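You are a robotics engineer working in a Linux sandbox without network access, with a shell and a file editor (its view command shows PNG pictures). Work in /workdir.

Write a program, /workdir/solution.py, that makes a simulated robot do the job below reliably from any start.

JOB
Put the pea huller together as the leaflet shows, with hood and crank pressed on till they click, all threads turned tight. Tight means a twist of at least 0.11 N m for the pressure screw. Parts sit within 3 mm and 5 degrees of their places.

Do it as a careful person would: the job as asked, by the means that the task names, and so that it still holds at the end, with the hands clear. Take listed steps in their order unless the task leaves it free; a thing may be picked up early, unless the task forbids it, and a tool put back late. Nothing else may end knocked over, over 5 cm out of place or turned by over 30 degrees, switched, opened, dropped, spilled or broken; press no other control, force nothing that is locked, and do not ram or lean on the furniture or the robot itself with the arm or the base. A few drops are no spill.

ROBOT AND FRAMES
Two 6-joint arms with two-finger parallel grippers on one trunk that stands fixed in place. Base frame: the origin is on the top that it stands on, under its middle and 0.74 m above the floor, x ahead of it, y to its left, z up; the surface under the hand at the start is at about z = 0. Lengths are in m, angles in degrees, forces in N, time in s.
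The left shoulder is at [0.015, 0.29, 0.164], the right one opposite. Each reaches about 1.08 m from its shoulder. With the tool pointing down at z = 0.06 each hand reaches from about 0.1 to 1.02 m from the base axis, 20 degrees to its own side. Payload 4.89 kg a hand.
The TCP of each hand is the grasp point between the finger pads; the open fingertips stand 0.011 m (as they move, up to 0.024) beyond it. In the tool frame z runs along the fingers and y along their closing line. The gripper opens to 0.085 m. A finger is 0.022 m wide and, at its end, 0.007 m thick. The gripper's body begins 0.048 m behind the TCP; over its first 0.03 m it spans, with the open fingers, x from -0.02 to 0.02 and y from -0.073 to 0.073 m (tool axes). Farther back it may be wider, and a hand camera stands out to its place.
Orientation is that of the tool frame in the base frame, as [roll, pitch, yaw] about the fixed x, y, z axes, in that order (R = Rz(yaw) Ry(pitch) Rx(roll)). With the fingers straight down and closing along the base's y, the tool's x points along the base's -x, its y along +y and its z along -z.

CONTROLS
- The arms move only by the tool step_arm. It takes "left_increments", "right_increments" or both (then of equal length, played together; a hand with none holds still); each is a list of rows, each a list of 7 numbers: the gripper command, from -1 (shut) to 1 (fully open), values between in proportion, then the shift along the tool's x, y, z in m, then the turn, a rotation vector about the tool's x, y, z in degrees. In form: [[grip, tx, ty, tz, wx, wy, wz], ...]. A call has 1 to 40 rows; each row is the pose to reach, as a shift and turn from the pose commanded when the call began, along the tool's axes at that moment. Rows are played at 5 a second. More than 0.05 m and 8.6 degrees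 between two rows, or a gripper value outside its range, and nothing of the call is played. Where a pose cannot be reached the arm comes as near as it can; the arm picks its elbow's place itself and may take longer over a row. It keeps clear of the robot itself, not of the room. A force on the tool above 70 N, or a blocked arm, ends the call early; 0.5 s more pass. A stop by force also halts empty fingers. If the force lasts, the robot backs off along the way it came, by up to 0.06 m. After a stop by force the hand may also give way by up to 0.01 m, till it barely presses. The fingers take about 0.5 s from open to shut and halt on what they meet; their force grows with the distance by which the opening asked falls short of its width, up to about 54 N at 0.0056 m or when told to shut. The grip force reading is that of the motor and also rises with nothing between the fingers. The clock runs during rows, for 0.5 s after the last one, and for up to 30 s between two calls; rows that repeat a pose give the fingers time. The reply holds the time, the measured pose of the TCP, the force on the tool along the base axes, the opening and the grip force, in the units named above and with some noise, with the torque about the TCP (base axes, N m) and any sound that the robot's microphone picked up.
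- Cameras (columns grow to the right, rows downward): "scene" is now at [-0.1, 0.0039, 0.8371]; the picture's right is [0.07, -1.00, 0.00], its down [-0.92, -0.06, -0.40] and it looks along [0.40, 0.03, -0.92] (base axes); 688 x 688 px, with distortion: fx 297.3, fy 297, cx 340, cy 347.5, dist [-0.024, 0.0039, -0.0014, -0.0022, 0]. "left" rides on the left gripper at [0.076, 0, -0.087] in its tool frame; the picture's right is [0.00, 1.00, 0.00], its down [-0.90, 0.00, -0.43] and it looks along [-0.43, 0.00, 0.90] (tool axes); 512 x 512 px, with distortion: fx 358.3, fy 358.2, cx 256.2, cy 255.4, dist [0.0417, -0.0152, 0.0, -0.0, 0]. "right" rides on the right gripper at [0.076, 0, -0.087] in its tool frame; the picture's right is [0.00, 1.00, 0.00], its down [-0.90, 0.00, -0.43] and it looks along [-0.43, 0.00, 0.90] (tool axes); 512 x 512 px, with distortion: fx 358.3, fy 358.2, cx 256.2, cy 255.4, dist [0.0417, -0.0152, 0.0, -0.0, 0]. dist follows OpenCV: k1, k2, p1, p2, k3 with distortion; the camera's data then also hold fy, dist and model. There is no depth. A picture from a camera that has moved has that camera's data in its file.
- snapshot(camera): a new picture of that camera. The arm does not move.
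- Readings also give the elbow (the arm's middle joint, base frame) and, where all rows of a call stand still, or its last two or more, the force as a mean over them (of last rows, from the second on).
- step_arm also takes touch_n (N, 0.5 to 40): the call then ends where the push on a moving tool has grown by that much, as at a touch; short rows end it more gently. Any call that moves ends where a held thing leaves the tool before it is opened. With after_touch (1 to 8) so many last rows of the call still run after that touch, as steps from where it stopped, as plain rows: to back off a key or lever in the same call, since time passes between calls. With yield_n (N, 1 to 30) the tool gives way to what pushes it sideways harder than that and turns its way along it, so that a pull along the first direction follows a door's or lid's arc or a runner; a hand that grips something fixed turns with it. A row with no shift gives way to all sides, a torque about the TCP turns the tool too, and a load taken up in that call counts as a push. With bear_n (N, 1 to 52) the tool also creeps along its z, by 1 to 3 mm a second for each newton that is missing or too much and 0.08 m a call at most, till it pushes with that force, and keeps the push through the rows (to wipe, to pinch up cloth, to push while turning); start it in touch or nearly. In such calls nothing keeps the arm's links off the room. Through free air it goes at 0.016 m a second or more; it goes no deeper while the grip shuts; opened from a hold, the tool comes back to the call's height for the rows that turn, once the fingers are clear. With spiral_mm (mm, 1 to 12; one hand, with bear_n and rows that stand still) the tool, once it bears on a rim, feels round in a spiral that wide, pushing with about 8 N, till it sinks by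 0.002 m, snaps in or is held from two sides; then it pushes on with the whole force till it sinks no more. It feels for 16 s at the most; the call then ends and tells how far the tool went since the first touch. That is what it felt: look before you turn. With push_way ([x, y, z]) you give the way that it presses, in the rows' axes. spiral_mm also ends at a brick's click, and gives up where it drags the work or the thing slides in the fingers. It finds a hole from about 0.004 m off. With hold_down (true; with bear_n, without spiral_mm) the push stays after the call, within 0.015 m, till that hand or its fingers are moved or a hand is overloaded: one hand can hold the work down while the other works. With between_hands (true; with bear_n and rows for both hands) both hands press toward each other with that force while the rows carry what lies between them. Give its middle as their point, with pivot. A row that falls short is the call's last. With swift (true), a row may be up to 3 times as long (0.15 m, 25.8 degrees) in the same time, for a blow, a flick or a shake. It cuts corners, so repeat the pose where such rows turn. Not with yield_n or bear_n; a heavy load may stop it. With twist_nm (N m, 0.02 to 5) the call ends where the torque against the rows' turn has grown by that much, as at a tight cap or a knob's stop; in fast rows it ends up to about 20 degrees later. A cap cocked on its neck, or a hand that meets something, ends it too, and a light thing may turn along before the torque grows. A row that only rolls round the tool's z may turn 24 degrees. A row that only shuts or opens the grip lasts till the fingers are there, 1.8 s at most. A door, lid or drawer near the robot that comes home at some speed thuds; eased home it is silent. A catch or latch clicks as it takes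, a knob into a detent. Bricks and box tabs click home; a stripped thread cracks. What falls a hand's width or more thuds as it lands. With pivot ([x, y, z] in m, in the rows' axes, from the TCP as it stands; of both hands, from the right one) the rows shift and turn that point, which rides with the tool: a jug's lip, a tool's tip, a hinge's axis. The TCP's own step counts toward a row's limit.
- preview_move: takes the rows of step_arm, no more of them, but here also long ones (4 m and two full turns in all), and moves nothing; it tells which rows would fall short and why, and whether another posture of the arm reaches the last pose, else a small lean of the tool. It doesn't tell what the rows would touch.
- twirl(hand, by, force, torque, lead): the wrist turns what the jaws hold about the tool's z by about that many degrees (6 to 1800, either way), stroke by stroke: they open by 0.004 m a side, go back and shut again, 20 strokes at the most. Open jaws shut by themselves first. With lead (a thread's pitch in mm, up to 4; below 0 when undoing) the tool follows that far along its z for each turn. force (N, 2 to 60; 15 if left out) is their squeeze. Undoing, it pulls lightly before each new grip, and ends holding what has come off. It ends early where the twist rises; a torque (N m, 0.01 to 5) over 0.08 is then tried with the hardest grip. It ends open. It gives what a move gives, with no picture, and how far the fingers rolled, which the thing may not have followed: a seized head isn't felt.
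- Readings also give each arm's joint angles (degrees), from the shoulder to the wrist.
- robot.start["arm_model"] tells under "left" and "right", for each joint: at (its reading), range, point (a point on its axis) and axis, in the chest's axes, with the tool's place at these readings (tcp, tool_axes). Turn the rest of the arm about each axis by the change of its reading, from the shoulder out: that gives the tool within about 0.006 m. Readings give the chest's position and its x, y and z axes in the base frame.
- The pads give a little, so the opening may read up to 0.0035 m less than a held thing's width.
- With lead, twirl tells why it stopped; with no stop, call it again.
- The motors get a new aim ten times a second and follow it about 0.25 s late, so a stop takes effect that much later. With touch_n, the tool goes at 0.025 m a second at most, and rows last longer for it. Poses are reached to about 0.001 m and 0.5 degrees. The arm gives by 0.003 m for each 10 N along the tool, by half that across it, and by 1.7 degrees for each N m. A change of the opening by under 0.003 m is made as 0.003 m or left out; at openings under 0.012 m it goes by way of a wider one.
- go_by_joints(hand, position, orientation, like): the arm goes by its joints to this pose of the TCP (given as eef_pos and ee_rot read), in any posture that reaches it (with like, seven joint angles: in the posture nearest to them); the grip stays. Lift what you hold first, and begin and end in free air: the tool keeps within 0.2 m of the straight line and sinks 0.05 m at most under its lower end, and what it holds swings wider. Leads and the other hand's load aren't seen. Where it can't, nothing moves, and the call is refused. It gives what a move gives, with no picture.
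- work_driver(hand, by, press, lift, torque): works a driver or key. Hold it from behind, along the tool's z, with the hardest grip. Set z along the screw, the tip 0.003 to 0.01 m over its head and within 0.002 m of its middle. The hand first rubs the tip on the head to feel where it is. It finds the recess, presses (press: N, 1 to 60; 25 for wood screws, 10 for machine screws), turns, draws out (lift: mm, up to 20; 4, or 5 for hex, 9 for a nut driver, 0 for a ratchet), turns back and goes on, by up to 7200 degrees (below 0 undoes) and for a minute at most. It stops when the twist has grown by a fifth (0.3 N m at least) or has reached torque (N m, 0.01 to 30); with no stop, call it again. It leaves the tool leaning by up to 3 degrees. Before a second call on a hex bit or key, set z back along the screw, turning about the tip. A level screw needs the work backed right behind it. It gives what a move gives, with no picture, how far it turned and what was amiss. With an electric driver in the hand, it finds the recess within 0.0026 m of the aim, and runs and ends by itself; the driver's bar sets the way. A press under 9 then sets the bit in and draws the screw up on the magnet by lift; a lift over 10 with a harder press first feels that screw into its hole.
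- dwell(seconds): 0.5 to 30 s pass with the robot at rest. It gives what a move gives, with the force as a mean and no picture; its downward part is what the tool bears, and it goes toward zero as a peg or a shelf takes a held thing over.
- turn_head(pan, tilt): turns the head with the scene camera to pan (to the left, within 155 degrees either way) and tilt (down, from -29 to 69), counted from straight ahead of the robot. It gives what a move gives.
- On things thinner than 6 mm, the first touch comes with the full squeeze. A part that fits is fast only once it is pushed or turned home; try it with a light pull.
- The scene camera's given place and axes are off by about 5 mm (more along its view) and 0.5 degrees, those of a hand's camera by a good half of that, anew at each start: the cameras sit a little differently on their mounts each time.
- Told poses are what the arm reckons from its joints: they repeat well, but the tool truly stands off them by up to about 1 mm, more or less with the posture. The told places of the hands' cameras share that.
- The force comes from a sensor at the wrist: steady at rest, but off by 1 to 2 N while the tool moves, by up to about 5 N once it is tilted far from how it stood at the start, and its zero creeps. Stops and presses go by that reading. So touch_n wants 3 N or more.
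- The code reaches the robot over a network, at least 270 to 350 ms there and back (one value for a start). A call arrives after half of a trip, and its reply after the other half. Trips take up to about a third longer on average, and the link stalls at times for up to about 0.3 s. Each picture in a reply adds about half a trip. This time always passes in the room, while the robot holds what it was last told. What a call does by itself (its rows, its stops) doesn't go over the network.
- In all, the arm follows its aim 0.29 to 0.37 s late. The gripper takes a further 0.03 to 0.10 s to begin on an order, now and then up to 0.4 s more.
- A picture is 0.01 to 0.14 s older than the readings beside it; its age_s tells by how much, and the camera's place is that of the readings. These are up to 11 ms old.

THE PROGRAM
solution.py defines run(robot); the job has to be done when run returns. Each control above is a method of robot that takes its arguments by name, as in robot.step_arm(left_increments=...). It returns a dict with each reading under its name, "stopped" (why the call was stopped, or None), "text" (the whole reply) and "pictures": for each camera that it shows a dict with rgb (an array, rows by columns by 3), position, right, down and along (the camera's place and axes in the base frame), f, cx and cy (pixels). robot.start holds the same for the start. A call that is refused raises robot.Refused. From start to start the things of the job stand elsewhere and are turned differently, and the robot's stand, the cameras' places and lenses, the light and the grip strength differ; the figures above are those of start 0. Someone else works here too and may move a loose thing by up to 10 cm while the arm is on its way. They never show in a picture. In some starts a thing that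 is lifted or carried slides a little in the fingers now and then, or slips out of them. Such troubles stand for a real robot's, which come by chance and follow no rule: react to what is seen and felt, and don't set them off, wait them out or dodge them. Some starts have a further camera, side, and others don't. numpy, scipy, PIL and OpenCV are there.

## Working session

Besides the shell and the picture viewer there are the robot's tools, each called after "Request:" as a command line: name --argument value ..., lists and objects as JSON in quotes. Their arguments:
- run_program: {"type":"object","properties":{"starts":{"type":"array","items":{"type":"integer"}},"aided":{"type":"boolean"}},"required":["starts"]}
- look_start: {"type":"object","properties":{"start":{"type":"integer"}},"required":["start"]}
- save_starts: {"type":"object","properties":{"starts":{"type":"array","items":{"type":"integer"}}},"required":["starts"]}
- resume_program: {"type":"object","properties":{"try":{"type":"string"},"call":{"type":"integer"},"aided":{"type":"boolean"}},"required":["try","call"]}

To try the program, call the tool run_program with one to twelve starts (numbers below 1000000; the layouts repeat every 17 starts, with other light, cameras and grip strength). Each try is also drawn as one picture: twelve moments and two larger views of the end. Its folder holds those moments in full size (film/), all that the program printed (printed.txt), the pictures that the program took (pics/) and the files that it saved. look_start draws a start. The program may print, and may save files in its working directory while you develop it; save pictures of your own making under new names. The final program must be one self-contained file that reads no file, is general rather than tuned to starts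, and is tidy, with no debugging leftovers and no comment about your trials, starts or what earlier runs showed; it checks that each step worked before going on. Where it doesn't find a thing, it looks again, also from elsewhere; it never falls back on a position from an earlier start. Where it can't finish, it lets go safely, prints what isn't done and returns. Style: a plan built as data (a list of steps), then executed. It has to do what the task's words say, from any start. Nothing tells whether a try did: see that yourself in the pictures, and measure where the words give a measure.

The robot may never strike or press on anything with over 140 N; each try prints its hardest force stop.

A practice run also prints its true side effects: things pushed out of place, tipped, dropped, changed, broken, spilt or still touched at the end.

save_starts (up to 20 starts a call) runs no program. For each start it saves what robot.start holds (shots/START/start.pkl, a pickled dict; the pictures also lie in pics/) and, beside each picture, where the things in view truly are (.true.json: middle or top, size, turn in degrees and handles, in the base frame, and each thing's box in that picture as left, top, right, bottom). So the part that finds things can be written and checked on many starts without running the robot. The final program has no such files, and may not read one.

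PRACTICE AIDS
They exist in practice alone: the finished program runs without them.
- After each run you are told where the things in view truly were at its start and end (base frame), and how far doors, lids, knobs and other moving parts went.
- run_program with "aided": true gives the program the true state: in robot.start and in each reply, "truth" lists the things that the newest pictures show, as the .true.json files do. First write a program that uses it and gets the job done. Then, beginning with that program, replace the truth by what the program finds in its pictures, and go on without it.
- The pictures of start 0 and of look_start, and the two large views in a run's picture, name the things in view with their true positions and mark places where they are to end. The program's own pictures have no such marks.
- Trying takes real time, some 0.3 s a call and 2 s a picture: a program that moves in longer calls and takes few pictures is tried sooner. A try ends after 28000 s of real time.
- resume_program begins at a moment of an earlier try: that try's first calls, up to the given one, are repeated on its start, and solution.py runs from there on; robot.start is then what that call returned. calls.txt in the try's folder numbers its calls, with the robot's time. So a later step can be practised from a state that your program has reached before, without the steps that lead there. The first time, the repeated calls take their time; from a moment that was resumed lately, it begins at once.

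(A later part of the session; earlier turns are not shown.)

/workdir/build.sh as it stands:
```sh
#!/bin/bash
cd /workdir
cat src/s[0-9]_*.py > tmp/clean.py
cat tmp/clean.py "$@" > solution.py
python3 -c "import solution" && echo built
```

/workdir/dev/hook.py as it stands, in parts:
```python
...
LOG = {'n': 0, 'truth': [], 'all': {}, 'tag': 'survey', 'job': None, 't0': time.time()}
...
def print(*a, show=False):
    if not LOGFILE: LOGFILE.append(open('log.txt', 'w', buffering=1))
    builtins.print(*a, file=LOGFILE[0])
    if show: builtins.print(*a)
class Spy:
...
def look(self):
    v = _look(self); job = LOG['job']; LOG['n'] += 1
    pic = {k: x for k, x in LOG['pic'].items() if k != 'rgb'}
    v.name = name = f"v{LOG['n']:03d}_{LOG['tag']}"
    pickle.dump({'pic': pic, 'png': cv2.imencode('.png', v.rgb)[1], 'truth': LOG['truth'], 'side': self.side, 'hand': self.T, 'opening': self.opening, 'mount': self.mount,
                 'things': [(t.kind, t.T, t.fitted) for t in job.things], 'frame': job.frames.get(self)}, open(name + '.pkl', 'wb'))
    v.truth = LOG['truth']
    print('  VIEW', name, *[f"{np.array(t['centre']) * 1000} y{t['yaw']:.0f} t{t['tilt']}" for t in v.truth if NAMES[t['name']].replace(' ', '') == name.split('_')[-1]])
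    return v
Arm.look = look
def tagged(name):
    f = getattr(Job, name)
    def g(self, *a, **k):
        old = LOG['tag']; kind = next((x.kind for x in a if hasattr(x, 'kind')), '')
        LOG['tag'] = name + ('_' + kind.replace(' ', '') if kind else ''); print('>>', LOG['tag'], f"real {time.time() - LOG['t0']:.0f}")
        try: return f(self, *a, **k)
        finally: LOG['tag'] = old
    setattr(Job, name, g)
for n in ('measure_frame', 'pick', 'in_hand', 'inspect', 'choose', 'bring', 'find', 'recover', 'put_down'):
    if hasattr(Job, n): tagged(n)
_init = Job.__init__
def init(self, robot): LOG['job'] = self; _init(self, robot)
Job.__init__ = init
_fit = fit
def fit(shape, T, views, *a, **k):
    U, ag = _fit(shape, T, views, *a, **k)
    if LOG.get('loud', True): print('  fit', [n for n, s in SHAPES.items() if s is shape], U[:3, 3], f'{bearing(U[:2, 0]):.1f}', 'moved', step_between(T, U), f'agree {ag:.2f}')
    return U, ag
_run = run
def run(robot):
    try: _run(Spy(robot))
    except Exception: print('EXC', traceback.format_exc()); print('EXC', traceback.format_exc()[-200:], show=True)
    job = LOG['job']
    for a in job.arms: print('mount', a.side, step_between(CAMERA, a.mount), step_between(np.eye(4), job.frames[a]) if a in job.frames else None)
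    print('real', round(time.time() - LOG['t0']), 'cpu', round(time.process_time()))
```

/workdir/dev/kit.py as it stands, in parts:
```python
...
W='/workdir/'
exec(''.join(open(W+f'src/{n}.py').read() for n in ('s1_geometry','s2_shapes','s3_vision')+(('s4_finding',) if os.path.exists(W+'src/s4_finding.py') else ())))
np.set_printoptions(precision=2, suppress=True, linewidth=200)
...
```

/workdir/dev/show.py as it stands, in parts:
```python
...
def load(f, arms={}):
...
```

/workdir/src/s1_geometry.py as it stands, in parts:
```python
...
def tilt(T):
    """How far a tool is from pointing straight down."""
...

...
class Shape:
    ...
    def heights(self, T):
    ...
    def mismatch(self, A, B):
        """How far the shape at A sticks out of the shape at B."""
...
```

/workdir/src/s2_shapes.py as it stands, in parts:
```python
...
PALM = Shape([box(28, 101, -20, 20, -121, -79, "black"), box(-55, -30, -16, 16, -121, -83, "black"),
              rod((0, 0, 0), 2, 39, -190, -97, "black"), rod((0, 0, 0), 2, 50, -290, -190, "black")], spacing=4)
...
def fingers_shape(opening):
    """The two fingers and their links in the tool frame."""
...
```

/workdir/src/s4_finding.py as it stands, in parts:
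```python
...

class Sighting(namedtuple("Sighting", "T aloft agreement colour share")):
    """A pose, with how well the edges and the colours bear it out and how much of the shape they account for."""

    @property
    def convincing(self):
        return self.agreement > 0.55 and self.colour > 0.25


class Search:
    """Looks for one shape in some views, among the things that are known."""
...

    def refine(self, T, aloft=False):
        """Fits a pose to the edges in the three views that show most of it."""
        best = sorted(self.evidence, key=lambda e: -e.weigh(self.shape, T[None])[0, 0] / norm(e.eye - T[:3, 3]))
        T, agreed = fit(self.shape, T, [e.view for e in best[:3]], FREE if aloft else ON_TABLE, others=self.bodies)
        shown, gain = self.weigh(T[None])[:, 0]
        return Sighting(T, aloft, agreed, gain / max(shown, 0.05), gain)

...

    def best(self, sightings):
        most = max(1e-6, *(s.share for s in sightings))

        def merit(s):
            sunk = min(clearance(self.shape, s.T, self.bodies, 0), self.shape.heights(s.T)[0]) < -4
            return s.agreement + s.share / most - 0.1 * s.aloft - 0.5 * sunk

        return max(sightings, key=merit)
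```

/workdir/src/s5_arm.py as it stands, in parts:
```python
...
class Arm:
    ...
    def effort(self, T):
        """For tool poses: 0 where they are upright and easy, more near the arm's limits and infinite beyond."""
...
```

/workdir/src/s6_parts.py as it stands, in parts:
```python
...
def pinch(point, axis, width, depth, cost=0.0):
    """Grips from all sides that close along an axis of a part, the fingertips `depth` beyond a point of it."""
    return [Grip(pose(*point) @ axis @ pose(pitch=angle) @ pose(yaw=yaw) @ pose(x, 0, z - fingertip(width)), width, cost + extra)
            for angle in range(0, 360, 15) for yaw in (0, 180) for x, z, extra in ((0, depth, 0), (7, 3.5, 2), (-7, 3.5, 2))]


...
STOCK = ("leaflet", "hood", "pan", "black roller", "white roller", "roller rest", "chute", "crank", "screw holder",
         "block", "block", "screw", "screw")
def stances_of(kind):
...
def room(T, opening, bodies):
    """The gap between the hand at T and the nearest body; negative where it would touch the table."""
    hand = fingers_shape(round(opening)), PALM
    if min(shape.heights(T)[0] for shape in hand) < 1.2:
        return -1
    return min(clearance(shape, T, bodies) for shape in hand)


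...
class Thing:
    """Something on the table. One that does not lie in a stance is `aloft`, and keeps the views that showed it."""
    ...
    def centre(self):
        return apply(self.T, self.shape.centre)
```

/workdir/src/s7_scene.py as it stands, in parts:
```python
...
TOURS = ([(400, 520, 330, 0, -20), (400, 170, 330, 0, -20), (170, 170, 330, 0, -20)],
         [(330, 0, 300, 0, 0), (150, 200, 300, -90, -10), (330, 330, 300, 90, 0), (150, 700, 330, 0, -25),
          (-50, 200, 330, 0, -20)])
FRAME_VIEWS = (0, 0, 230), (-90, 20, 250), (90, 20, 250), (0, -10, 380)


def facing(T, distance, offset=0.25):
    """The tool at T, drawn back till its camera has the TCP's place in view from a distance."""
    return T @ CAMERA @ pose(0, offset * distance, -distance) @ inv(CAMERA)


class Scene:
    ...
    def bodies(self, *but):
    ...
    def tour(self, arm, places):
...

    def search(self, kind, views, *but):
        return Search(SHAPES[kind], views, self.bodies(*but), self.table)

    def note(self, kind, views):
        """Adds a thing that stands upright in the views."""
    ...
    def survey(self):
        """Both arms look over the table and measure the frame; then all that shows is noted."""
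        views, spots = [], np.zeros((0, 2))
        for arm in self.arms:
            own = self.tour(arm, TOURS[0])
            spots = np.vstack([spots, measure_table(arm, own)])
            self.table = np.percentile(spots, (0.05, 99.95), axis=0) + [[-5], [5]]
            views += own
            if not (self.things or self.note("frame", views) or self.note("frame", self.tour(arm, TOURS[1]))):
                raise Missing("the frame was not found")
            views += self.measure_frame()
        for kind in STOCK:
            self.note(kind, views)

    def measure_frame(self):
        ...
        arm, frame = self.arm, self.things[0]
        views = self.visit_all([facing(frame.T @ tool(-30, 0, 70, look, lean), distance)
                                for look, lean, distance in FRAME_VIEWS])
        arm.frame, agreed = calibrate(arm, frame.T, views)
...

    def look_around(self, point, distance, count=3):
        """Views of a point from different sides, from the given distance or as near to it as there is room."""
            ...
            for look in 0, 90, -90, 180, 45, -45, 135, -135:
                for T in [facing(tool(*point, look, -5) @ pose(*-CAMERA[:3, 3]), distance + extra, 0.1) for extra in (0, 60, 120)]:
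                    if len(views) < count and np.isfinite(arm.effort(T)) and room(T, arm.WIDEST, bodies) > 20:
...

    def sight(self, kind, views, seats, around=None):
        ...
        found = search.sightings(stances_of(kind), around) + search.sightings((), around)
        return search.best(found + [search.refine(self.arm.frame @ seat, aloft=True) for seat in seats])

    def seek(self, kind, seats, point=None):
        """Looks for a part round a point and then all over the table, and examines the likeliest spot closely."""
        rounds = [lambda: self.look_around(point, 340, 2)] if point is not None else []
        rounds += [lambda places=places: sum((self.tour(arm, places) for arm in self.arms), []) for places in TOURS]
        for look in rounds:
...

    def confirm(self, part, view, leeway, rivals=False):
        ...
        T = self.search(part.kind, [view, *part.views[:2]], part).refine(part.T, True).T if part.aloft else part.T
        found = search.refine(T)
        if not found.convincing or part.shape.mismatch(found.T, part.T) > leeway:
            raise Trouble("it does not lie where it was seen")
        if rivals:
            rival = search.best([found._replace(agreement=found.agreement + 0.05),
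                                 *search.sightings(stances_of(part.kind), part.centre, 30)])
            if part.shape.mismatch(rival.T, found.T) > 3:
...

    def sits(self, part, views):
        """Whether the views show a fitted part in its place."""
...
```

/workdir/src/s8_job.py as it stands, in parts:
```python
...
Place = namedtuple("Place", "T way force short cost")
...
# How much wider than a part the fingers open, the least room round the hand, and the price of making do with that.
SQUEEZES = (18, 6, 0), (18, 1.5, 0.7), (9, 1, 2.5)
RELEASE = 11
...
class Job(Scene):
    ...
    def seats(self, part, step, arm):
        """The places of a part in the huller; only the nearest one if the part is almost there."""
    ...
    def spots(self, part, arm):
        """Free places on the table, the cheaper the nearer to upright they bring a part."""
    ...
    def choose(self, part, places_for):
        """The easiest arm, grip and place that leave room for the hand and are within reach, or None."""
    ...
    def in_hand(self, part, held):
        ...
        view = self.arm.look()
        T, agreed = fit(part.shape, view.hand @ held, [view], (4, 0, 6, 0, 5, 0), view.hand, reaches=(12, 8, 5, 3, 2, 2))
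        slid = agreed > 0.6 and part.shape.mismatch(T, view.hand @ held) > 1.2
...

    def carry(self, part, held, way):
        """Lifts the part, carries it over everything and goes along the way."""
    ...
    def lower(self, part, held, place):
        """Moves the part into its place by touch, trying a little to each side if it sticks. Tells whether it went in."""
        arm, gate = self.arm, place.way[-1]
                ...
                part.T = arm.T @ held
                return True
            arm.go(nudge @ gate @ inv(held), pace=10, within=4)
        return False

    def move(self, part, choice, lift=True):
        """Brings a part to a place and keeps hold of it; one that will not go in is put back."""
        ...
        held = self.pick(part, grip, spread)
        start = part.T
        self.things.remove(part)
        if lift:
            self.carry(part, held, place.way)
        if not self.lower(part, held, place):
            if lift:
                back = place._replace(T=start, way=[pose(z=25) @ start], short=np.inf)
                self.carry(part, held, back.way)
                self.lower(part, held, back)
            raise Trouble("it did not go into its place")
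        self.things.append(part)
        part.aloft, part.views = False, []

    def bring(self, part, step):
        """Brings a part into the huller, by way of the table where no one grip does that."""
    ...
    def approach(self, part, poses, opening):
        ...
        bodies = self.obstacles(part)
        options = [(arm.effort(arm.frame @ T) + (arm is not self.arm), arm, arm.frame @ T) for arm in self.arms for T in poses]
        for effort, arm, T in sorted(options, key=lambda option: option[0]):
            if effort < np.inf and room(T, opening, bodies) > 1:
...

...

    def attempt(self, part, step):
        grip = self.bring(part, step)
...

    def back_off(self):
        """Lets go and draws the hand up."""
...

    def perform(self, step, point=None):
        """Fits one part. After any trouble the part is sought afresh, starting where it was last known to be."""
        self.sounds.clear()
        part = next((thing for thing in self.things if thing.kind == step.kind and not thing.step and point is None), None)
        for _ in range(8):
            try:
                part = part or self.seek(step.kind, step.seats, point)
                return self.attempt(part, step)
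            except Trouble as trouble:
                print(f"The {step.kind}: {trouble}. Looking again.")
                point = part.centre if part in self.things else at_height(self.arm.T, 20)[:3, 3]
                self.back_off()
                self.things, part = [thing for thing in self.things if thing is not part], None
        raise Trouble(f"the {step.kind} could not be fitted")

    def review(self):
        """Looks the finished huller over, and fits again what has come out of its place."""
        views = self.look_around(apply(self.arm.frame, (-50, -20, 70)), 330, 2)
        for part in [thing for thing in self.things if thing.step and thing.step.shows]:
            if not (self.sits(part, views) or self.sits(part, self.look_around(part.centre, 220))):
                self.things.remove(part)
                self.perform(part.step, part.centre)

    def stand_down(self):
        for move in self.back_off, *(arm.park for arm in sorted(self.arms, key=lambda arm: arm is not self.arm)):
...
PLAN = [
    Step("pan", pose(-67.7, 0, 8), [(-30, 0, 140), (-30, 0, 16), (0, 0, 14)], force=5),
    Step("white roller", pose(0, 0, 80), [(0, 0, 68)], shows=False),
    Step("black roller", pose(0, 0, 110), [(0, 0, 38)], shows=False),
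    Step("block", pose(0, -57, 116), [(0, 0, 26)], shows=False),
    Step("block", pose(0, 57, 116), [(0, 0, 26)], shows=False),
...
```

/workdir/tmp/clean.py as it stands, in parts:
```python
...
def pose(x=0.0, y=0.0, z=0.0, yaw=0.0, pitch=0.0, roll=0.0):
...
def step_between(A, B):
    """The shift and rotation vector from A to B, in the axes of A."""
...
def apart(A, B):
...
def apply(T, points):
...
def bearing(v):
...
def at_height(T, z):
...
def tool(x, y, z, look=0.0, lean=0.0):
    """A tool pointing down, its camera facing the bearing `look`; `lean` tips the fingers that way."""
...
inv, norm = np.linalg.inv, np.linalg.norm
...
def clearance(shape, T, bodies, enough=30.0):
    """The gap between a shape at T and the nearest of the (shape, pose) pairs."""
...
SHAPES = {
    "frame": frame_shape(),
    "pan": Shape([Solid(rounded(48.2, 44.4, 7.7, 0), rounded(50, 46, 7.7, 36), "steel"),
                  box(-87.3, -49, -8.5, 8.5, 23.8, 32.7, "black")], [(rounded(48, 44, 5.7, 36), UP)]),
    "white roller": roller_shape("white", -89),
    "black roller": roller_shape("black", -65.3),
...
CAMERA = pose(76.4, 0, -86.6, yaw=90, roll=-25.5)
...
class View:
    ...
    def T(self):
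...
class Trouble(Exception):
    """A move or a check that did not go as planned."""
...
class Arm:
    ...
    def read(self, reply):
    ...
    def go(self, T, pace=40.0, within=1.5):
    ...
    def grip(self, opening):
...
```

```bash
cd /workdir; python3 - <<'E'
def sub(f,*pairs):
    s=open(f).read()
    for a,b in zip(pairs[::2],pairs[1::2]):
        assert a in s,(f,a); s=s.replace(a,b)
    open(f,'w').write(s)
open('dev/sub.py','w').write('''def sub(f,*pairs):
    f='/workdir/'+f; s=open(f).read()
    for a,b in zip(pairs[::2],pairs[1::2]):
        assert s.count(a)==1,(f,s.count(a),a); s=s.replace(a,b)
    open(f,'w').write(s)
''')
sub('src/s4_finding.py','"T aloft agreement colour share"','"T aloft agreement colour share doubt"',
'''    def refine(self, T, aloft=False):
        """Fits a pose to the edges in the three views that show most of it."""''','''    def refine(self, T, aloft=False, doubt=None):
        """Fits a pose to the edges in the three views that show most of it. Unlikely poses carry a doubt."""''',
'''        return Sighting(T, aloft, agreed, gain / max(shown, 0.05), gain)''','''        if doubt is None:
            sunk = min(clearance(self.shape, T, self.bodies, 0), self.shape.heights(T)[0]) < -4
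            doubt = 0.1 * aloft + 0.5 * sunk
        return Sighting(T, aloft, agreed, gain / max(shown, 0.05), gain, doubt)''',
'''    def best(self, sightings):
        most = max(1e-6, *(s.share for s in sightings))

        def merit(s):
            sunk = min(clearance(self.shape, s.T, self.bodies, 0), self.shape.heights(s.T)[0]) < -4
            return s.agreement + s.share / most - 0.1 * s.aloft - 0.5 * sunk

        return max(sightings, key=merit)
''','''    def best(self, sightings):
        most = max(1e-6, *(s.share for s in sightings))
        return max(sightings, key=lambda s: s.agreement + s.share / most - s.doubt)
''')
sub('src/s7_scene.py','search.refine(self.arm.frame @ seat, aloft=True)','search.refine(self.arm.frame @ seat, True, 0)',
'found = search.refine(T)\n','found = search.refine(T, doubt=-0.05)\n',
'''search.best([found._replace(agreement=found.agreement + 0.05),
                                 *search.sightings(stances_of(part.kind), part.centre, 30)])''','''search.best([found, *search.sightings(stances_of(part.kind), part.centre, 30)])''',
'''        for kind in STOCK:
            self.note(kind, views)
''','''        missing = [kind for kind in STOCK if not self.note(kind, views)]
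        if missing:
            views += self.tours(TOURS[1])
            for kind in missing:
                self.note(kind, views)
''','''    def search(self, kind''','''    def tours(self, places):
        return [view for arm in sorted(self.arms, key=lambda arm: arm is not self.arm) for view in self.tour(arm, places)]

    def search(self, kind''','''lambda places=places: sum((self.tour(arm, places) for arm in self.arms), [])''','lambda places=places: self.tours(places)',
'''def facing(T, distance, offset=0.25):
    """The tool at T, drawn back till its camera has the TCP's place in view from a distance."""
    return T @ CAMERA @ pose(0, offset * distance, -distance) @ inv(CAMERA)''','''def facing(point, look, lean, distance):
    """The tool pose from which the camera has a point in view at a distance, clear of the fingers."""
    return tool(*point, look, lean) @ pose(*-CAMERA[:3, 3]) @ CAMERA @ pose(0, 0.1 * distance, -distance) @ inv(CAMERA)''',
'facing(tool(*point, look, -5) @ pose(*-CAMERA[:3, 3]), distance + extra, 0.1)','facing(point, look, -5, distance + extra)',
'''[facing(frame.T @ tool(-30, 0, 70, look, lean), distance)
                                for look, lean, distance in FRAME_VIEWS])''','''[frame.T @ facing((-30, 0, 70), *view) for view in FRAME_VIEWS])''',
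'FRAME_VIEWS = (0, 0, 230), (-90, 20, 250), (90, 20, 250), (0, -10, 380)','FRAME_VIEWS = (0, 0, 340), (-90, 20, 360), (90, 20, 360), (0, -10, 490)')
sub('src/s8_job.py','''        if lift:
            self.carry(part, held, place.way)
        if not self.lower(part, held, place):
            if lift:
                back = place._replace(T=start, way=[pose(z=25) @ start], short=np.inf)
                self.carry(part, held, back.way)
                self.lower(part, held, back)
            raise Trouble("it did not go into its place")
''','''        try:
            if lift:
                self.carry(part, held, place.way)
            self.lower(part, held, place)
        except Trouble:
            if lift and self.arm.load:
                self.carry(part, held, back.way)
                self.lower(part, held, back)
            raise
''','''        start = part.T
        self.things.remove(part)''','''        back = Place(part.T, [pose(z=25) @ part.T], 5, np.inf, 0)
        self.things.remove(part)''',
'''if it sticks. Tells whether it went in."""''','''if it sticks."""''','''                return True
            arm.go(nudge @ gate @ inv(held), pace=10, within=4)
        return False
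''','''                return
            arm.go(nudge @ gate @ inv(held), pace=10, within=4)
        raise Trouble("it did not go into its place")
''','''        options = [(arm.effort(arm.frame @ T) + (arm is not self.arm), arm, arm.frame @ T) for arm in self.arms for T in poses]
''','''        options = [(arm.effort(T) + apart(arm.T, T)[1] / 100 + 2 * (arm is not self.arm), arm, T)
                   for arm in self.arms for T in arm.frame @ np.array(poses)]
''')
s=open('src/s8_job.py').read()
a=s.index('    def attempt('); b=s.index('    def back_off(')
s=s[:a]+'''    def check(self, part):
        arm = self.arm
        arm.asked_opening = arm.WIDEST
        arm.go(arm.aim @ pose(z=-60))
        if not (self.sits(part, [arm.look()]) or self.sits(part, self.look_around(part.centre, 220))):
            raise Trouble("it does not sit in its place")

'''+s[b:]
a=s.index('    def perform('); b=s.index('    def review(')
s=s[:a]+'''    def perform(self, step, point=None):
        """Fits one part. After any trouble the part is sought afresh, starting where it was last known to be."""
        self.sounds.clear()
        finished = point is not None
        part = next((thing for thing in self.things if thing.kind == step.kind and not thing.step and not finished), None)
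        for _ in range(8):
            try:
                part = part or self.seek(step.kind, step.seats, point)
                if finished and part.shape.mismatch(part.T, self.arm.frame @ step.settled) < 3:
                    return part.fit(step, self.arm.frame)
                finished = False
                step.finish(self, part, step, self.bring(part, step))
                finished = True
                part.fit(step, self.arm.frame)
                return self.check(part)
            except Trouble as trouble:
                print(f"The {step.kind}: {trouble}. Looking again.")
                if part:
                    point = part.centre if part in self.things else at_height(self.arm.T, 20)[:3, 3]
                self.things, part = [thing for thing in self.things if thing is not part], None
                self.back_off()
        raise Trouble(f"the {step.kind} could not be fitted")

'''+s[b:]
open('src/s8_job.py','w').write(s)
sub('src/s6_parts.py','''        return apply(self.T, self.shape.centre)
''','''        return apply(self.T, self.shape.centre)

    def fit(self, step, frame):
        self.step, self.T = step, frame @ step.settled
''')
s=open('dev/hook.py').read()
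s=s.replace("[(t.kind, t.T, t.fitted) for t in job.things], 'frame': job.frames.get(self)}","[(t.kind, t.T, t.step is not None) for t in job.things], 'frame': self.frame, 'hue': self.table_hue, 'table': job.table}")
a=s.index('def tagged'); s=s[:a]+'''def tagged(name):
    f = getattr(Job, name)
    def g(self, *a, **k):
        old = LOG['tag']; kind = next((x.kind for x in a if hasattr(x, 'kind')), a[0] if a and isinstance(a[0], str) else '')
        LOG['tag'] = name + ('_' + kind.replace(' ', '') if kind else ''); print('>>', LOG['tag'], f"real {time.time() - LOG['t0']:.0f} cpu {time.process_time():.0f}")
        try:
            r = f(self, *a, **k)
            if name == 'choose' and r: print('  CHOICE', self.arm.side, 'w', r.grip.width, 'cost', r.grip.cost, 'spread', r.spread, 'tilts', np.array([tilt(a[0].T @ r.grip.T), tilt(r.place.T @ r.grip.T)]), 'to', ps(r.place.T))
            if name == 'in_hand' and r is not a[1]: print('  SLID', kind, step_between(np.eye(4), r @ inv(a[1])), show=True)
            if name == 'sits' and not r: print('  NOT SITTING', kind, show=True)
            return r
        finally: LOG['tag'] = old
    setattr(Job, name, g)
def ps(T): return np.r_[T[:3, 3], Rotation.from_matrix(T[:3, :3]).as_euler('xyz', degrees=True)]
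for n in ('measure_frame', 'pick', 'in_hand', 'check', 'choose', 'lower', 'seek', 'review', 'sits', 'back_off', 'approach'):
    if hasattr(Job, n): tagged(n)
_init = Job.__init__
def init(self, robot): LOG['job'] = self; _init(self, robot)
Job.__init__ = init
def nm(shape): return [n for n, s in SHAPES.items() if s is shape][0]
def sg(s): return f"{ps(s.T)} {'aloft ' if s.aloft else ''}a{s.agreement:.2f} c{s.colour:.2f} s{s.share:.2f} d{s.doubt:.2f}"
_fit = fit
def fit(shape, T, views, *a, **k):
    U, ag = _fit(shape, T, views, *a, **k)
    if not LOG.get('quiet'): print('  fit', nm(shape), ps(U), 'moved', step_between(T, U), f'mis {shape.mismatch(U, T):.1f} agree {ag:.2f}')
    return U, ag
_sightings, _best = Search.sightings, Search.best
def sightings(self, *a, **k):
    LOG['quiet'] = True
    try: return _sightings(self, *a, **k)
    finally: LOG['quiet'] = False
def best(self, ss):
    r = _best(self, ss)
    if not LOG.get('quiet'):
        rest = [s for s in ss if self.shape.mismatch(s.T, r.T) > 3]
        print('  BEST', nm(self.shape), sg(r), '| next', sg(_best(self, rest + [r._replace(doubt=9)])) if rest else '')
    return r
Search.sightings, Search.best = sightings, best
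_run = run
def run(robot):
    try: _run(Spy(robot))
    except Exception: print('EXC', traceback.format_exc()); print('EXC', traceback.format_exc()[-300:], show=True)
    job = LOG['job']
    for a in job.arms: print('mount', a.side, step_between(CAMERA, a.mount), None if a.frame is None else ps(a.frame))
    print('real', round(time.time() - LOG['t0']), 'cpu', round(time.process_time()))
'''
s=s.replace("    if show: builtins.print(*a)","    if show or str(a[0]).startswith(('The ', 'Stopped', 'While')): builtins.print(*[str(x).split('; the commanded')[0].replace('. Looking again.', '')[:130] for x in a])")
open('dev/hook.py','w').write(s)
E
./build.sh dev/hook.py; cat > dev/t12.py <<'E'
import sys,time; sys.path.insert(0,'/workdir/tmp')
from clean import *
import pickle,glob
np.set_printoptions(precision=1,suppress=True,linewidth=200)
for look,lean,d,d2 in (0,0,230,340),(-90,20,250,360),(0,-10,380,490):
    print((tool(-30,0,70,look,lean)@CAMERA@pose(0,.25*d,-d)@inv(CAMERA))[:3,3],facing((-30,0,70),look,lean,d2)[:3,3])
class R:
    class Refused(Exception): pass
    start=pickle.load(open('/workdir/shots/1/start.pkl','rb'))
Arm.can_reach=lambda s,p,h: True; Arm.park=lambda s: None
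for run in sys.argv[1:]:
    d=pickle.load(open(sorted(glob.glob(f'/workdir/runs/{run}/v*pick*'))[0],'rb')); job=Job(R)
    job.things=[Thing(k,Sighting(T,False,0,0,0,0)) for k,T,f in d['things']]
    for a in job.arms: a.frame=job.things[0].T
    for step in PLAN:
        part=next(t for t in job.things if t.kind==step.kind and not t.step); t0=time.time()
        c=job.choose(part,lambda arm:job.seats(part,step,arm)) ; tag=''
        if not c: c=job.choose(part,lambda arm:job.spots(part,arm)); tag='VIA TABLE'
        if c:
            P,Q=part.T@c.grip.T,c.place.T@c.grip.T
            print(run,step.kind,tag,job.arm.side,'w',c.grip.width,'cost',c.grip.cost,'spread',c.spread,'tilt',np.array([tilt(P),tilt(Q)]),'look',bearing(-Q[:2,0]).round(),'at',part.centre,c.place.T[:3,3],f'{time.time()-t0:.1f}s')
        else: print(run,step.kind,'NONE')
        part.fit(step,job.arm.frame)
E
python3 dev/t12.py 021_start1 021_start7 021_start9
```

```text
built
[-77.1  -0.  302.3] [-69.3  -0.  304.9]
[-30.  134.5 289.8] [-30.  130.1 292.8]
[-40.   -0.  461.6] [-53.5  -0.  456.7]
021_start1 pan  left w 17.2 cost 0.0 spread 18 tilt [0. 0.] look 180.0 at [330.   78.   17.8] [221.9 -99.7   8. ] 0.1s
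021_start1 white roller  left w 30 cost 0.0 spread 18 tilt [0. 0.] look -90.0 at [ 288.  -322.3   23. ] [ 289.6 -100.    80. ] 0.4s
021_start1 black roller  left w 30 cost 0.0 spread 18 tilt [0. 0.] look -90.0 at [ 352. -310.   23.] [ 289.6 -100.   110. ] 0.6s
021_start1 block  right w 20.8 cost 0.0 spread 18 tilt [0. 0.] look -0.0 at [393.  -84.   14.9] [ 289.3 -157.   116. ] 0.1s
021_start1 block  right w 20.8 cost 0.0 spread 18 tilt [0. 0.] look -0.0 at [ 402.  -594.    14.9] [289.8 -43.  116. ] 0.0s
021_start1 chute  right w 12 cost 0.0 spread 18 tilt [0. 0.] look -0.0 at [141.  116.9  19.1] [255.6 -99.9  67.5] 0.1s
021_start1 hood  left w 56 cost 0.0 spread 18 tilt [0. 0.] look -90.0 at [444. 262.  13.] [ 289.6 -100.   128. ] 0.1s
021_start1 screw  right w 25.4 cost 0.0 spread 18 tilt [0. 0.] look 30.0 at [ 436. -292.   14.] [ 289.3 -157.   147. ] 0.2s
021_start1 screw  right w 25.4 cost 0.0 spread 18 tilt [0. 0.] look 50.0 at [ 350. -576.   14.] [289.8 -43.  147. ] 0.2s
021_start1 crank  left w 20 cost 0.0 spread 18 tilt [0. 0.] look -90.0 at [  80. -186.   10.] [ 289.3 -171.    80. ] 0.1s
021_start7 pan  right w 17.2 cost 0.0 spread 18 tilt [0. 0.] look 0.0 at [391.  165.   17.8] [222.2  -0.3   8. ] 0.0s
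021_start7 white roller  right w 30 cost 0.0 spread 18 tilt [0. 0.] look 90.0 at [ 301.  -237.3   23. ] [289.9  -0.1  80. ] 0.4s
021_start7 black roller  right w 30 cost 0.0 spread 18 tilt [0. 0.] look 90.0 at [ 364. -222.   23.] [289.9  -0.1 110. ] 0.6s
021_start7 block  right w 20.8 cost 2.0 spread 18 tilt [0. 0.] look 0.0 at [ 354.  -104.    14.9] [290.  -57.1 116. ] 0.4s
021_start7 block  right w 20.8 cost 0.0 spread 18 tilt [0. 0.] look 0.0 at [113.  -62.   14.9] [289.7  56.9 116. ] 0.1s
021_start7 chute  right w 12 cost 0.0 spread 18 tilt [0. 0.] look 0.0 at [166.9 296.   19.1] [255.9  -0.2  67.5] 0.0s
021_start7 hood  left w 56 cost 0.0 spread 18 tilt [0. 0.] look -90.0 at [355. 372.  13.] [289.9  -0.1 128. ] 0.0s
021_start7 screw  right w 25.4 cost 0.0 spread 18 tilt [0. 0.] look 30.0 at [ 433. -445.   14.] [290.  -57.1 147. ] 0.2s
021_start7 screw  right w 25.4 cost 0.0 spread 18 tilt [15. 15.] look 50.0 at [ 266. -424.   14.] [289.7  56.9 147. ] 0.2s
021_start7 crank  right w 20 cost 0.0 spread 18 tilt [0. 0.] look 90.0 at [ 169. -140.   10.] [290.1 -71.1  80. ] 0.1s
021_start9 pan  right w 17.2 cost 0.0 spread 18 tilt [0. 0.] look 180.0 at [297.  325.   17.8] [171.6 152.    8. ] 0.0s
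021_start9 white roller  right w 30 cost 0.0 spread 18 tilt [0. 0.] look 90.0 at [284.  -78.3  23. ] [239.3 151.9  80. ] 0.4s
021_start9 black roller  right w 30 cost 0.0 spread 18 tilt [0. 0.] look 90.0 at [348. -66.  23.] [239.3 151.9 110. ] 0.5s
021_start9 block  right w 20.8 cost 0.0 spread 18 tilt [0. 0.] look -0.0 at [143.  -87.   14.9] [239.2  94.9 116. ] 0.0s
021_start9 block  right w 20.8 cost 0.0 spread 18 tilt [0. 0.] look -0.0 at [203.  -88.   14.9] [239.4 208.9 116. ] 0.0s
021_start9 chute  left w 12 cost 2.0 spread 18 tilt [30. 30.] look -0.0 at [185.  522.9  19.1] [205.3 152.   67.5] 0.3s
021_start9 hood  left w 56 cost 0.0 spread 18 tilt [0. 0.] look -90.0 at [331. 470.  13.] [239.3 151.9 128. ] 0.0s
021_start9 screw  left w 25.4 cost 0.0 spread 18 tilt [0. 0.] look -30.0 at [ 381. -241.   14.] [239.2  94.9 147. ] 0.2s
021_start9 screw  left w 25.4 cost 0.0 spread 18 tilt [0. 0.] look -30.0 at [  53. -252.   14.] [239.4 208.9 147. ] 0.2s
021_start9 crank  left w 20 cost 2.0 spread 18 tilt [15. 15.] look -90.0 at [105.  -2.  10.] [239.2  80.9  80. ] 0.4s
```

```bash
cd /workdir/dev; python3 - <<'E'
from sub import sub
sub('src/s6_parts.py','(7, 3.5, 2), (-7, 3.5, 2)','(7, 3.5, 4), (-7, 3.5, 4)',
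'''    hand = fingers_shape(round(opening)), PALM
    if min(shape.heights(T)[0] for shape in hand) < 1.2:
        return -1
    return min(clearance(shape, T, bodies) for shape in hand)''','''    fingers = fingers_shape(round(opening))
    if fingers.heights(T)[0] < 1.2 or PALM.heights(T)[0] < 8:
        return -1
    return min(clearance(fingers, T, bodies), clearance(PALM, T, bodies) - 5)''')
sub('src/s8_job.py','(9, 1, 2.5)','(9, 1, 1.8)','view.hand, reaches=(12, 8, 5, 3, 2, 2))','view.hand, self.bodies(), (12, 8, 5, 3, 2, 2))')
E
cd ..; ./build.sh dev/hook.py; python3 dev/t12.py 021_start1 021_start7 021_start9 | grep -v "cost 0.0 spread 18 tilt \[0. 0.\]"
```

```text
built
[-77.1  -0.  302.3] [-69.3  -0.  304.9]
[-30.  134.5 289.8] [-30.  130.1 292.8]
[-40.   -0.  461.6] [-53.5  -0.  456.7]
021_start1 pan  left w 17.2 cost 0.0 spread 18 tilt [15. 15.] look 180.0 at [330.   78.   17.8] [221.9 -99.7   8. ] 0.1s
021_start7 block  right w 20.8 cost 0.0 spread 18 tilt [15. 15.] look 0.0 at [ 354.  -104.    14.9] [290.  -57.1 116. ] 0.2s
021_start7 screw  right w 25.4 cost 0.0 spread 18 tilt [15. 15.] look 50.0 at [ 266. -424.   14.] [289.7  56.9 147. ] 0.2s
021_start9 chute  left w 12 cost 4.0 spread 18 tilt [30. 30.] look -0.0 at [185.  522.9  19.1] [205.3 152.   67.5] 0.5s
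021_start9 crank  left w 20 cost 4.0 spread 18 tilt [15. 15.] look -90.0 at [105.  -2.  10.] [239.2  80.9  80. ] 0.6s
```

Request:
run_program --starts '[12,13,14,15,16,9]'

```text
start 12: the program ran to its end; ended at 1219 s after 536 calls; force stops 0; side effects: none; picture: runs/022_start12/film.png
truly, at the start (base frame, m): pea pan middle [0.248, 0.067, 0.018], turned 7.0 degrees; white drive roller middle [0.198, -0.333, 0.023], turned 73.0 degrees; black rubber roller middle [0.262, -0.323, 0.023], turned 14.0 degrees; bearing block middle [0.331, -0.361, 0.015], turned -159.0 degrees; bearing block middle [0.331, -0.418, 0.015], turned -150.0 degrees; feed chute middle [0.063, 0.262, 0.019], turned 127.0 degrees; huller hood middle [0.21, 0.309, 0.013], turned -115.0 degrees; pressure screw middle [0.325, -0.205, 0.014], turned -69.0 degrees; pressure screw middle [0.271, -0.111, 0.014], turned -92.0 degrees; huller crank middle [0.003, -0.261, 0.01], turned 11.0 degrees; huller leaflet middle [0.514, -0.129, 0.133], turned -92.0 degrees; screw holder middle [0.215, -0.465, 0.009], turned 0.0 degrees
truly, at the end (base frame, m): pea pan middle [0.101, -0.101, 0.03], turned -90.0 degrees; white drive roller middle [0.191, -0.111, 0.08], turned 180.0 degrees; black rubber roller middle [0.19, -0.1, 0.11], turned 0.0 degrees; bearing block middle [0.19, -0.043, 0.131], turned -90.0 degrees; bearing block middle [0.19, -0.156, 0.131], turned -90.0 degrees; feed chute middle [0.135, -0.1, 0.086], turned -90.0 degrees; huller hood middle [0.19, -0.1, 0.141], turned -90.0 degrees; pressure screw middle [0.19, -0.043, 0.161], turned -61.0 degrees; pressure screw middle [0.19, -0.157, 0.161], turned -20.0 degrees; huller crank middle [0.19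, -0.207, 0.052], turned 33.0 degrees
The pan: it may lie another way round
  SLID pan [ 3.3  0.  -4.4  0.   0.4 -0. ]
  SLID pan [ 2.4  0.  -2.5  0.   2.1 -0. ]
  SLID pan [-2.7 -0.   5.  -0.   1.8  0. ]
  SLID pan [-0.8 -0.   2.4  0.   5.7 -0. ]
The pan: it did not go into its place
  SLID pan [-3.7  0.   6.3  0.  -1.2 -0. ]
  SLID white roller [-0.1 -0.   2.   0.  -1.5  0. ]
  SLID screw [ 0.4 -0.  -0.6  0.   1.4 -0. ]
The crank: the fingers closed to 0 mm instead of 20 mm
The crank: the fingers closed to 0 mm instead of 20 mm
solution.py:1017: UserWarning: Gimbal lock detected. Setting third angle to zero since it is not possible to uniquely determine all angles.
  T, agreed = fit(part.shape, seat, views, (3, 3, 0, 0, 0, 3), others=self.bodies(part))

start 13: the program ran to its end; ended at 976 s after 394 calls; force stops 0; side effects: none; picture: runs/022_start13/film.png
truly, at the start (base frame, m): pea pan middle [0.137, 0.2, 0.018], turned 108.0 degrees; white drive roller middle [0.329, -0.154, 0.023], turned 77.0 degrees; black rubber roller middle [0.393, -0.139, 0.023], turned 18.0 degrees; bearing block middle [0.431, -0.278, 0.015], turned 53.0 degrees; bearing block middle [0.183, -0.284, 0.015], turned -11.0 degrees; feed chute middle [0.246, 0.42, 0.019], turned -122.0 degrees; huller hood middle [0.395, 0.372, 0.013], turned 73.0 degrees; pressure screw middle [0.37, 0.066, 0.014], turned 98.0 degrees; pressure screw middle [0.126, -0.225, 0.014], turned 71.0 degrees; huller crank middle [0.137, -0.058, 0.01], turned -25.0 degrees; huller leaflet middle [0.579, 0.013, 0.133], turned -91.0 degrees; screw holder middle [0.315, -0.315, 0.009], turned 0.0 degrees; roller rest middle [0.361, -0.141, 0.007], turned -87.0 degrees
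truly, at the end (base frame, m): pea pan middle [0.202, 0.049, 0.026], turned -90.0 degrees; white drive roller middle [0.29, 0.039, 0.08], turned -180.0 degrees; bearing block middle [0.29, -0.006, 0.131], turned 90.0 degrees; feed chute middle [0.235, 0.05, 0.086], turned -90.0 degrees; huller hood middle [0.29, 0.05, 0.141], turned -90.0 degrees; pressure screw middle [0.29, -0.007, 0.161], turned 22.0 degrees; pressure screw middle [0.29, 0.107, 0.161], turned 120.0 degrees; huller crank middle [0.29, -0.057, 0.052], turned 180.0 degrees
  SLID pan [-0.2  0.   1.  -0.  -0.5  0. ]
  SLID white roller [-1.   0.   2.3 -0.  -1.6  0. ]
  SLID black roller [-0.4  0.   1.7 -0.  -1.4  0. ]
  SLID hood [ 0.1 -0.   0.7  0.  -1.3  0. ]
  SLID crank [ 2.3 -0.  -4.2  0.   3.3 -0. ]
The crank: the fingers closed to 0 mm instead of 20 mm
solution.py:1017: UserWarning: Gimbal lock detected. Setting third angle to zero since it is not possible to uniquely determine all angles.
  T, agreed = fit(part.shape, seat, views, (3, 3, 0, 0, 0, 3), others=self.bodies(part))

start 14: the program ran to its end; ended at 865 s after 363 calls; force stops 0; side effects: none; picture: runs/022_start14/film.png
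truly, at the start (base frame, m): pea pan middle [0.238, 0.193, 0.018], turned 56.0 degrees; white drive roller middle [0.287, -0.186, 0.023], turned 76.0 degrees; black rubber roller middle [0.351, -0.171, 0.023], turned 17.0 degrees; bearing block middle [0.351, 0.134, 0.015], turned 144.0 degrees; bearing block middle [0.338, -0.058, 0.015], turned -97.0 degrees; feed chute middle [0.203, 0.347, 0.019], turned -22.0 degrees; huller hood middle [0.383, 0.353, 0.013], turned 140.0 degrees; pressure screw middle [0.195, -0.392, 0.014], turned -62.0 degrees; pressure screw middle [0.466, -0.203, 0.014], turned 113.0 degrees; huller crank middle [0.114, -0.062, 0.01], turned -31.0 degrees; huller leaflet middle [0.541, 0.053, 0.133], turned -88.0 degrees; roller rest middle [0.319, -0.172, 0.007], turned -88.0 degrees; screw holder middle [0.315, -0.315, 0.009], turned 0.0 degrees
truly, at the end (base frame, m): pea pan middle [0.203, 0.049, 0.026], turned -90.0 degrees; white drive roller middle [0.291, 0.039, 0.08], turned -180.0 degrees; feed chute middle [0.235, 0.05, 0.086], turned -90.0 degrees; huller hood middle [0.29, 0.05, 0.141], turned 90.0 degrees; pressure screw middle [0.29, -0.007, 0.161], turned 15.0 degrees; pressure screw middle [0.29, 0.107, 0.161], turned 168.0 degrees; huller crank middle [0.29, -0.057, 0.052], turned 179.0 degrees
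The pan: it may lie another way round
  SLID white roller [-0.1 -0.   2.6  0.  -1.4  0. ]
  SLID block [ 1.9 -0.  -2.2  0.  -1.3 -0. ]
  SLID screw [ 0.7 -0.  -1.6  0.   1.   0. ]
solution.py:1017: UserWarning: Gimbal lock detected. Setting third angle to zero since it is not possible to uniquely determine all angles.
  T, agreed = fit(part.shape, seat, views, (3, 3, 0, 0, 0, 3), others=self.bodies(part))

start 15: the program ran to its end; ended at 842 s after 418 calls; force stops 0; side effects: none; picture: runs/022_start15/film.png
truly, at the start (base frame, m): pea pan middle [0.375, 0.222, 0.018], turned -16.0 degrees; white drive roller middle [0.297, -0.115, 0.023], turned 76.0 degrees; black rubber roller middle [0.36, -0.101, 0.023], turned 17.0 degrees; bearing block middle [0.169, -0.133, 0.015], turned -153.0 degrees; bearing block middle [0.405, 0.023, 0.015], turned 23.0 degrees; feed chute middle [0.377, 0.439, 0.019], turned -74.0 degrees; huller hood middle [0.099, 0.222, 0.013], turned 53.0 degrees; pressure screw middle [0.46, -0.302, 0.014], turned 152.0 degrees; pressure screw middle [0.493, -0.164, 0.014], turned 95.0 degrees; huller crank middle [0.112, -0.039, 0.01], turned 19.0 degrees; huller leaflet middle [0.599, 0.085, 0.133], turned -92.0 degrees; roller rest middle [0.328, -0.102, 0.007], turned -89.0 degrees; screw holder middle [0.315, -0.265, 0.009], turned 0.0 degrees
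truly, at the end (base frame, m): pea pan middle [0.336, 0.2, 0.024], turned -9.0 degrees; white drive roller middle [0.297, -0.115, 0.023], turned 76.0 degrees; black rubber roller middle [0.36, -0.101, 0.023], turned 17.0 degrees; bearing block middle [0.169, -0.133, 0.015], turned -153.0 degrees; bearing block middle [0.405, 0.023, 0.015], turned 23.0 degrees; feed chute middle [0.377, 0.439, 0.019], turned -74.0 degrees; huller hood middle [0.099, 0.222, 0.013], turned 53.0 degrees; pressure screw middle [0.46, -0.302, 0.014], turned 152.0 degrees; pressure screw middle [0.493, -0.164, 0.014], turned 95.0 degrees; huller crank middle [0.112, -0.039, 0.01], turned 19.0 degrees
  SLID pan [ 2.7  0.  -3.3  0.   0.1 -0. ]
  SLID pan [ 1.4  0.  -1.   0.  -0.7  0. ]
  SLID pan [ 2.1  0.  -1.3 -0.  -0.4 -0. ]
The pan: it did not go into its place
  SLID pan [ 2.4  0.  -3.4 -0.   0.   0. ]
  SLID pan [ 0.9 -0.  -1.2  0.   0.6 -0. ]
  SLID pan [ 1.9  0.  -2.7 -0.   0.9  0. ]
The pan: it did not go into its place
  SLID pan [ 3.4 -0.  -5.   0.   0.2 -0. ]
  SLID pan [ 2.   0.  -2.6 -0.   0.2  0. ]
The pan: it did not go into its place
The pan: it slipped out of the fingers
The pan: no grip reaches it
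The pan: no grip reaches it
The pan: no grip reaches it
The pan: no grip reaches it
Stopped: the pan could not be fitted. Not done: pan, white roller, black roller, block, block, chute, hood, screw, screw, crank.

start 16: the program ran to its end; ended at 917 s after 373 calls; force stops 0; side effects: none; picture: runs/022_start16/film.png
truly, at the start (base frame, m): pea pan middle [0.238, 0.056, 0.018], turned -87.0 degrees; white drive roller middle [0.284, -0.327, 0.023], turned 72.0 degrees; black rubber roller middle [0.348, -0.318, 0.023], turned 13.0 degrees; bearing block middle [0.398, -0.102, 0.015], turned -37.0 degrees; bearing block middle [0.474, -0.314, 0.015], turned 123.0 degrees; feed chute middle [0.105, 0.261, 0.019], turned -56.0 degrees; huller hood middle [0.331, 0.315, 0.013], turned 99.0 degrees; pressure screw middle [0.417, -0.191, 0.014], turned -168.0 degrees; huller crank middle [0.102, -0.198, 0.01], turned 1.0 degrees; huller leaflet middle [0.596, -0.033, 0.133], turned -90.0 degrees; screw holder middle [0.315, -0.465, 0.009], turned 0.0 degrees; roller rest middle [0.316, -0.317, 0.007], turned -92.0 degrees
truly, at the end (base frame, m): pea pan middle [0.2, -0.1, 0.03], turned -90.0 degrees; white drive roller middle [0.29, -0.111, 0.08], turned 180.0 degrees; bearing block middle [0.29, -0.156, 0.131], turned 90.0 degrees; feed chute middle [0.235, -0.1, 0.086], turned -90.0 degrees; huller hood middle [0.29, -0.1, 0.141], turned 90.0 degrees; pressure screw middle [0.29, -0.157, 0.161], turned -164.0 degrees; pressure screw middle [0.29, -0.043, 0.161], turned -57.0 degrees; huller crank middle [0.29, -0.207, 0.052], turned 179.0 degrees
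  SLID pan [-2.6 -0.   5.8  0.  -2.3 -0. ]
  SLID white roller [-1.1 -0.   0.6  0.  -0.3 -0. ]
  SLID block [-1.5  0.   1.9 -0.   0.1  0. ]
  SLID chute [-0.5  0.   1.6 -0.  -0.6  0. ]
  SLID screw [-1.1  0.   1.1 -0.   0.6 -0. ]
The crank: the fingers closed to 0 mm instead of 20 mm
solution.py:1017: UserWarning: Gimbal lock detected. Setting third angle to zero since it is not possible to uniquely determine all angles.
  T, agreed = fit(part.shape, seat, views, (3, 3, 0, 0, 0, 3), others=self.bodies(part))

start 9: the program ran to its end; ended at 1620 s after 805 calls; force stops 0; side effects: pressed on ps frame with the arm or base; picture: runs/022_start9/film.png
truly, at the start (base frame, m): pea pan middle [0.297, 0.325, 0.018], turned 93.0 degrees; white drive roller middle [0.284, -0.078, 0.023], turned 74.0 degrees; black rubber roller middle [0.348, -0.066, 0.023], turned 15.0 degrees; bearing block middle [0.143, -0.087, 0.015], turned 25.0 degrees; bearing block middle [0.203, -0.088, 0.015], turned 134.0 degrees; huller hood middle [0.331, 0.47, 0.013], turned -80.0 degrees; pressure screw middle [0.381, -0.241, 0.014], turned -169.0 degrees; pressure screw middle [0.053, -0.252, 0.014], turned -164.0 degrees; huller crank middle [0.105, -0.002, 0.01], turned 5.0 degrees; huller leaflet middle [0.522, 0.229, 0.133], turned -89.0 degrees; roller rest middle [0.316, -0.066, 0.007], turned -90.0 degrees
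truly, at the end (base frame, m): pea pan middle [0.153, 0.151, 0.026], turned -90.0 degrees; white drive roller middle [0.24, 0.137, 0.08], turned 0.0 degrees; black rubber roller middle [0.24, 0.149, 0.11], turned -180.0 degrees; bearing block middle [0.143, -0.087, 0.015], turned 25.0 degrees; bearing block middle [0.141, -0.182, 0.011], turned 29.0 degrees; feed chute middle [0.185, 0.523, 0.019], turned 14.0 degrees; huller hood middle [0.331, 0.47, 0.013], turned -80.0 degrees; pressure screw middle [0.381, -0.241, 0.014], turned -169.0 degrees; pressure screw middle [0.053, -0.252, 0.014], turned -164.0 degrees; huller crank middle [0.105, -0.002, 0.01], turned 5.0 degrees
The black roller: it may lie another way round
  SLID black roller [-0.6 -0.   0.9  0.  -0.9  0. ]
The block: it may lie another way round
The block: it slipped out of the fingers
  SLID block [-3.5  0.   3.3 -0.   2.7 -0. ]
  SLID block [-0.1  0.   1.1 -0.  -1.1 -0. ]
  SLID block [-4.2  0.   4.8 -0.   3.5 -0. ]
The block: it did not go into its place
  SLID block [-2.2  0.   1.9 -0.   1.3 -0. ]
  SLID block [-2.3  0.   2.2 -0.   2.6 -0. ]
The block: it did not go into its place
  SLID block [-5.1  0.   6.5  0.   3.8 -0. ]
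  SLID block [-3.8  0.   5.8  0.   1.6 -0. ]
The block: it did not go into its place
The block: it slipped out of the fingers
solution.py:1439: UserWarning: Gimbal lock detected. Setting third angle to zero since it is not possible to uniquely determine all angles.
  print('  BEST', nm(self.shape), sg(r), '| next', sg(_best(self, rest + [r._replace(doubt=9)])) if rest else '')
The block: no grip reaches it
The block: it did not go into its place
Stopped: the block could not be fitted. Not done: block, block, chute, hood, screw, screw, crank.
```

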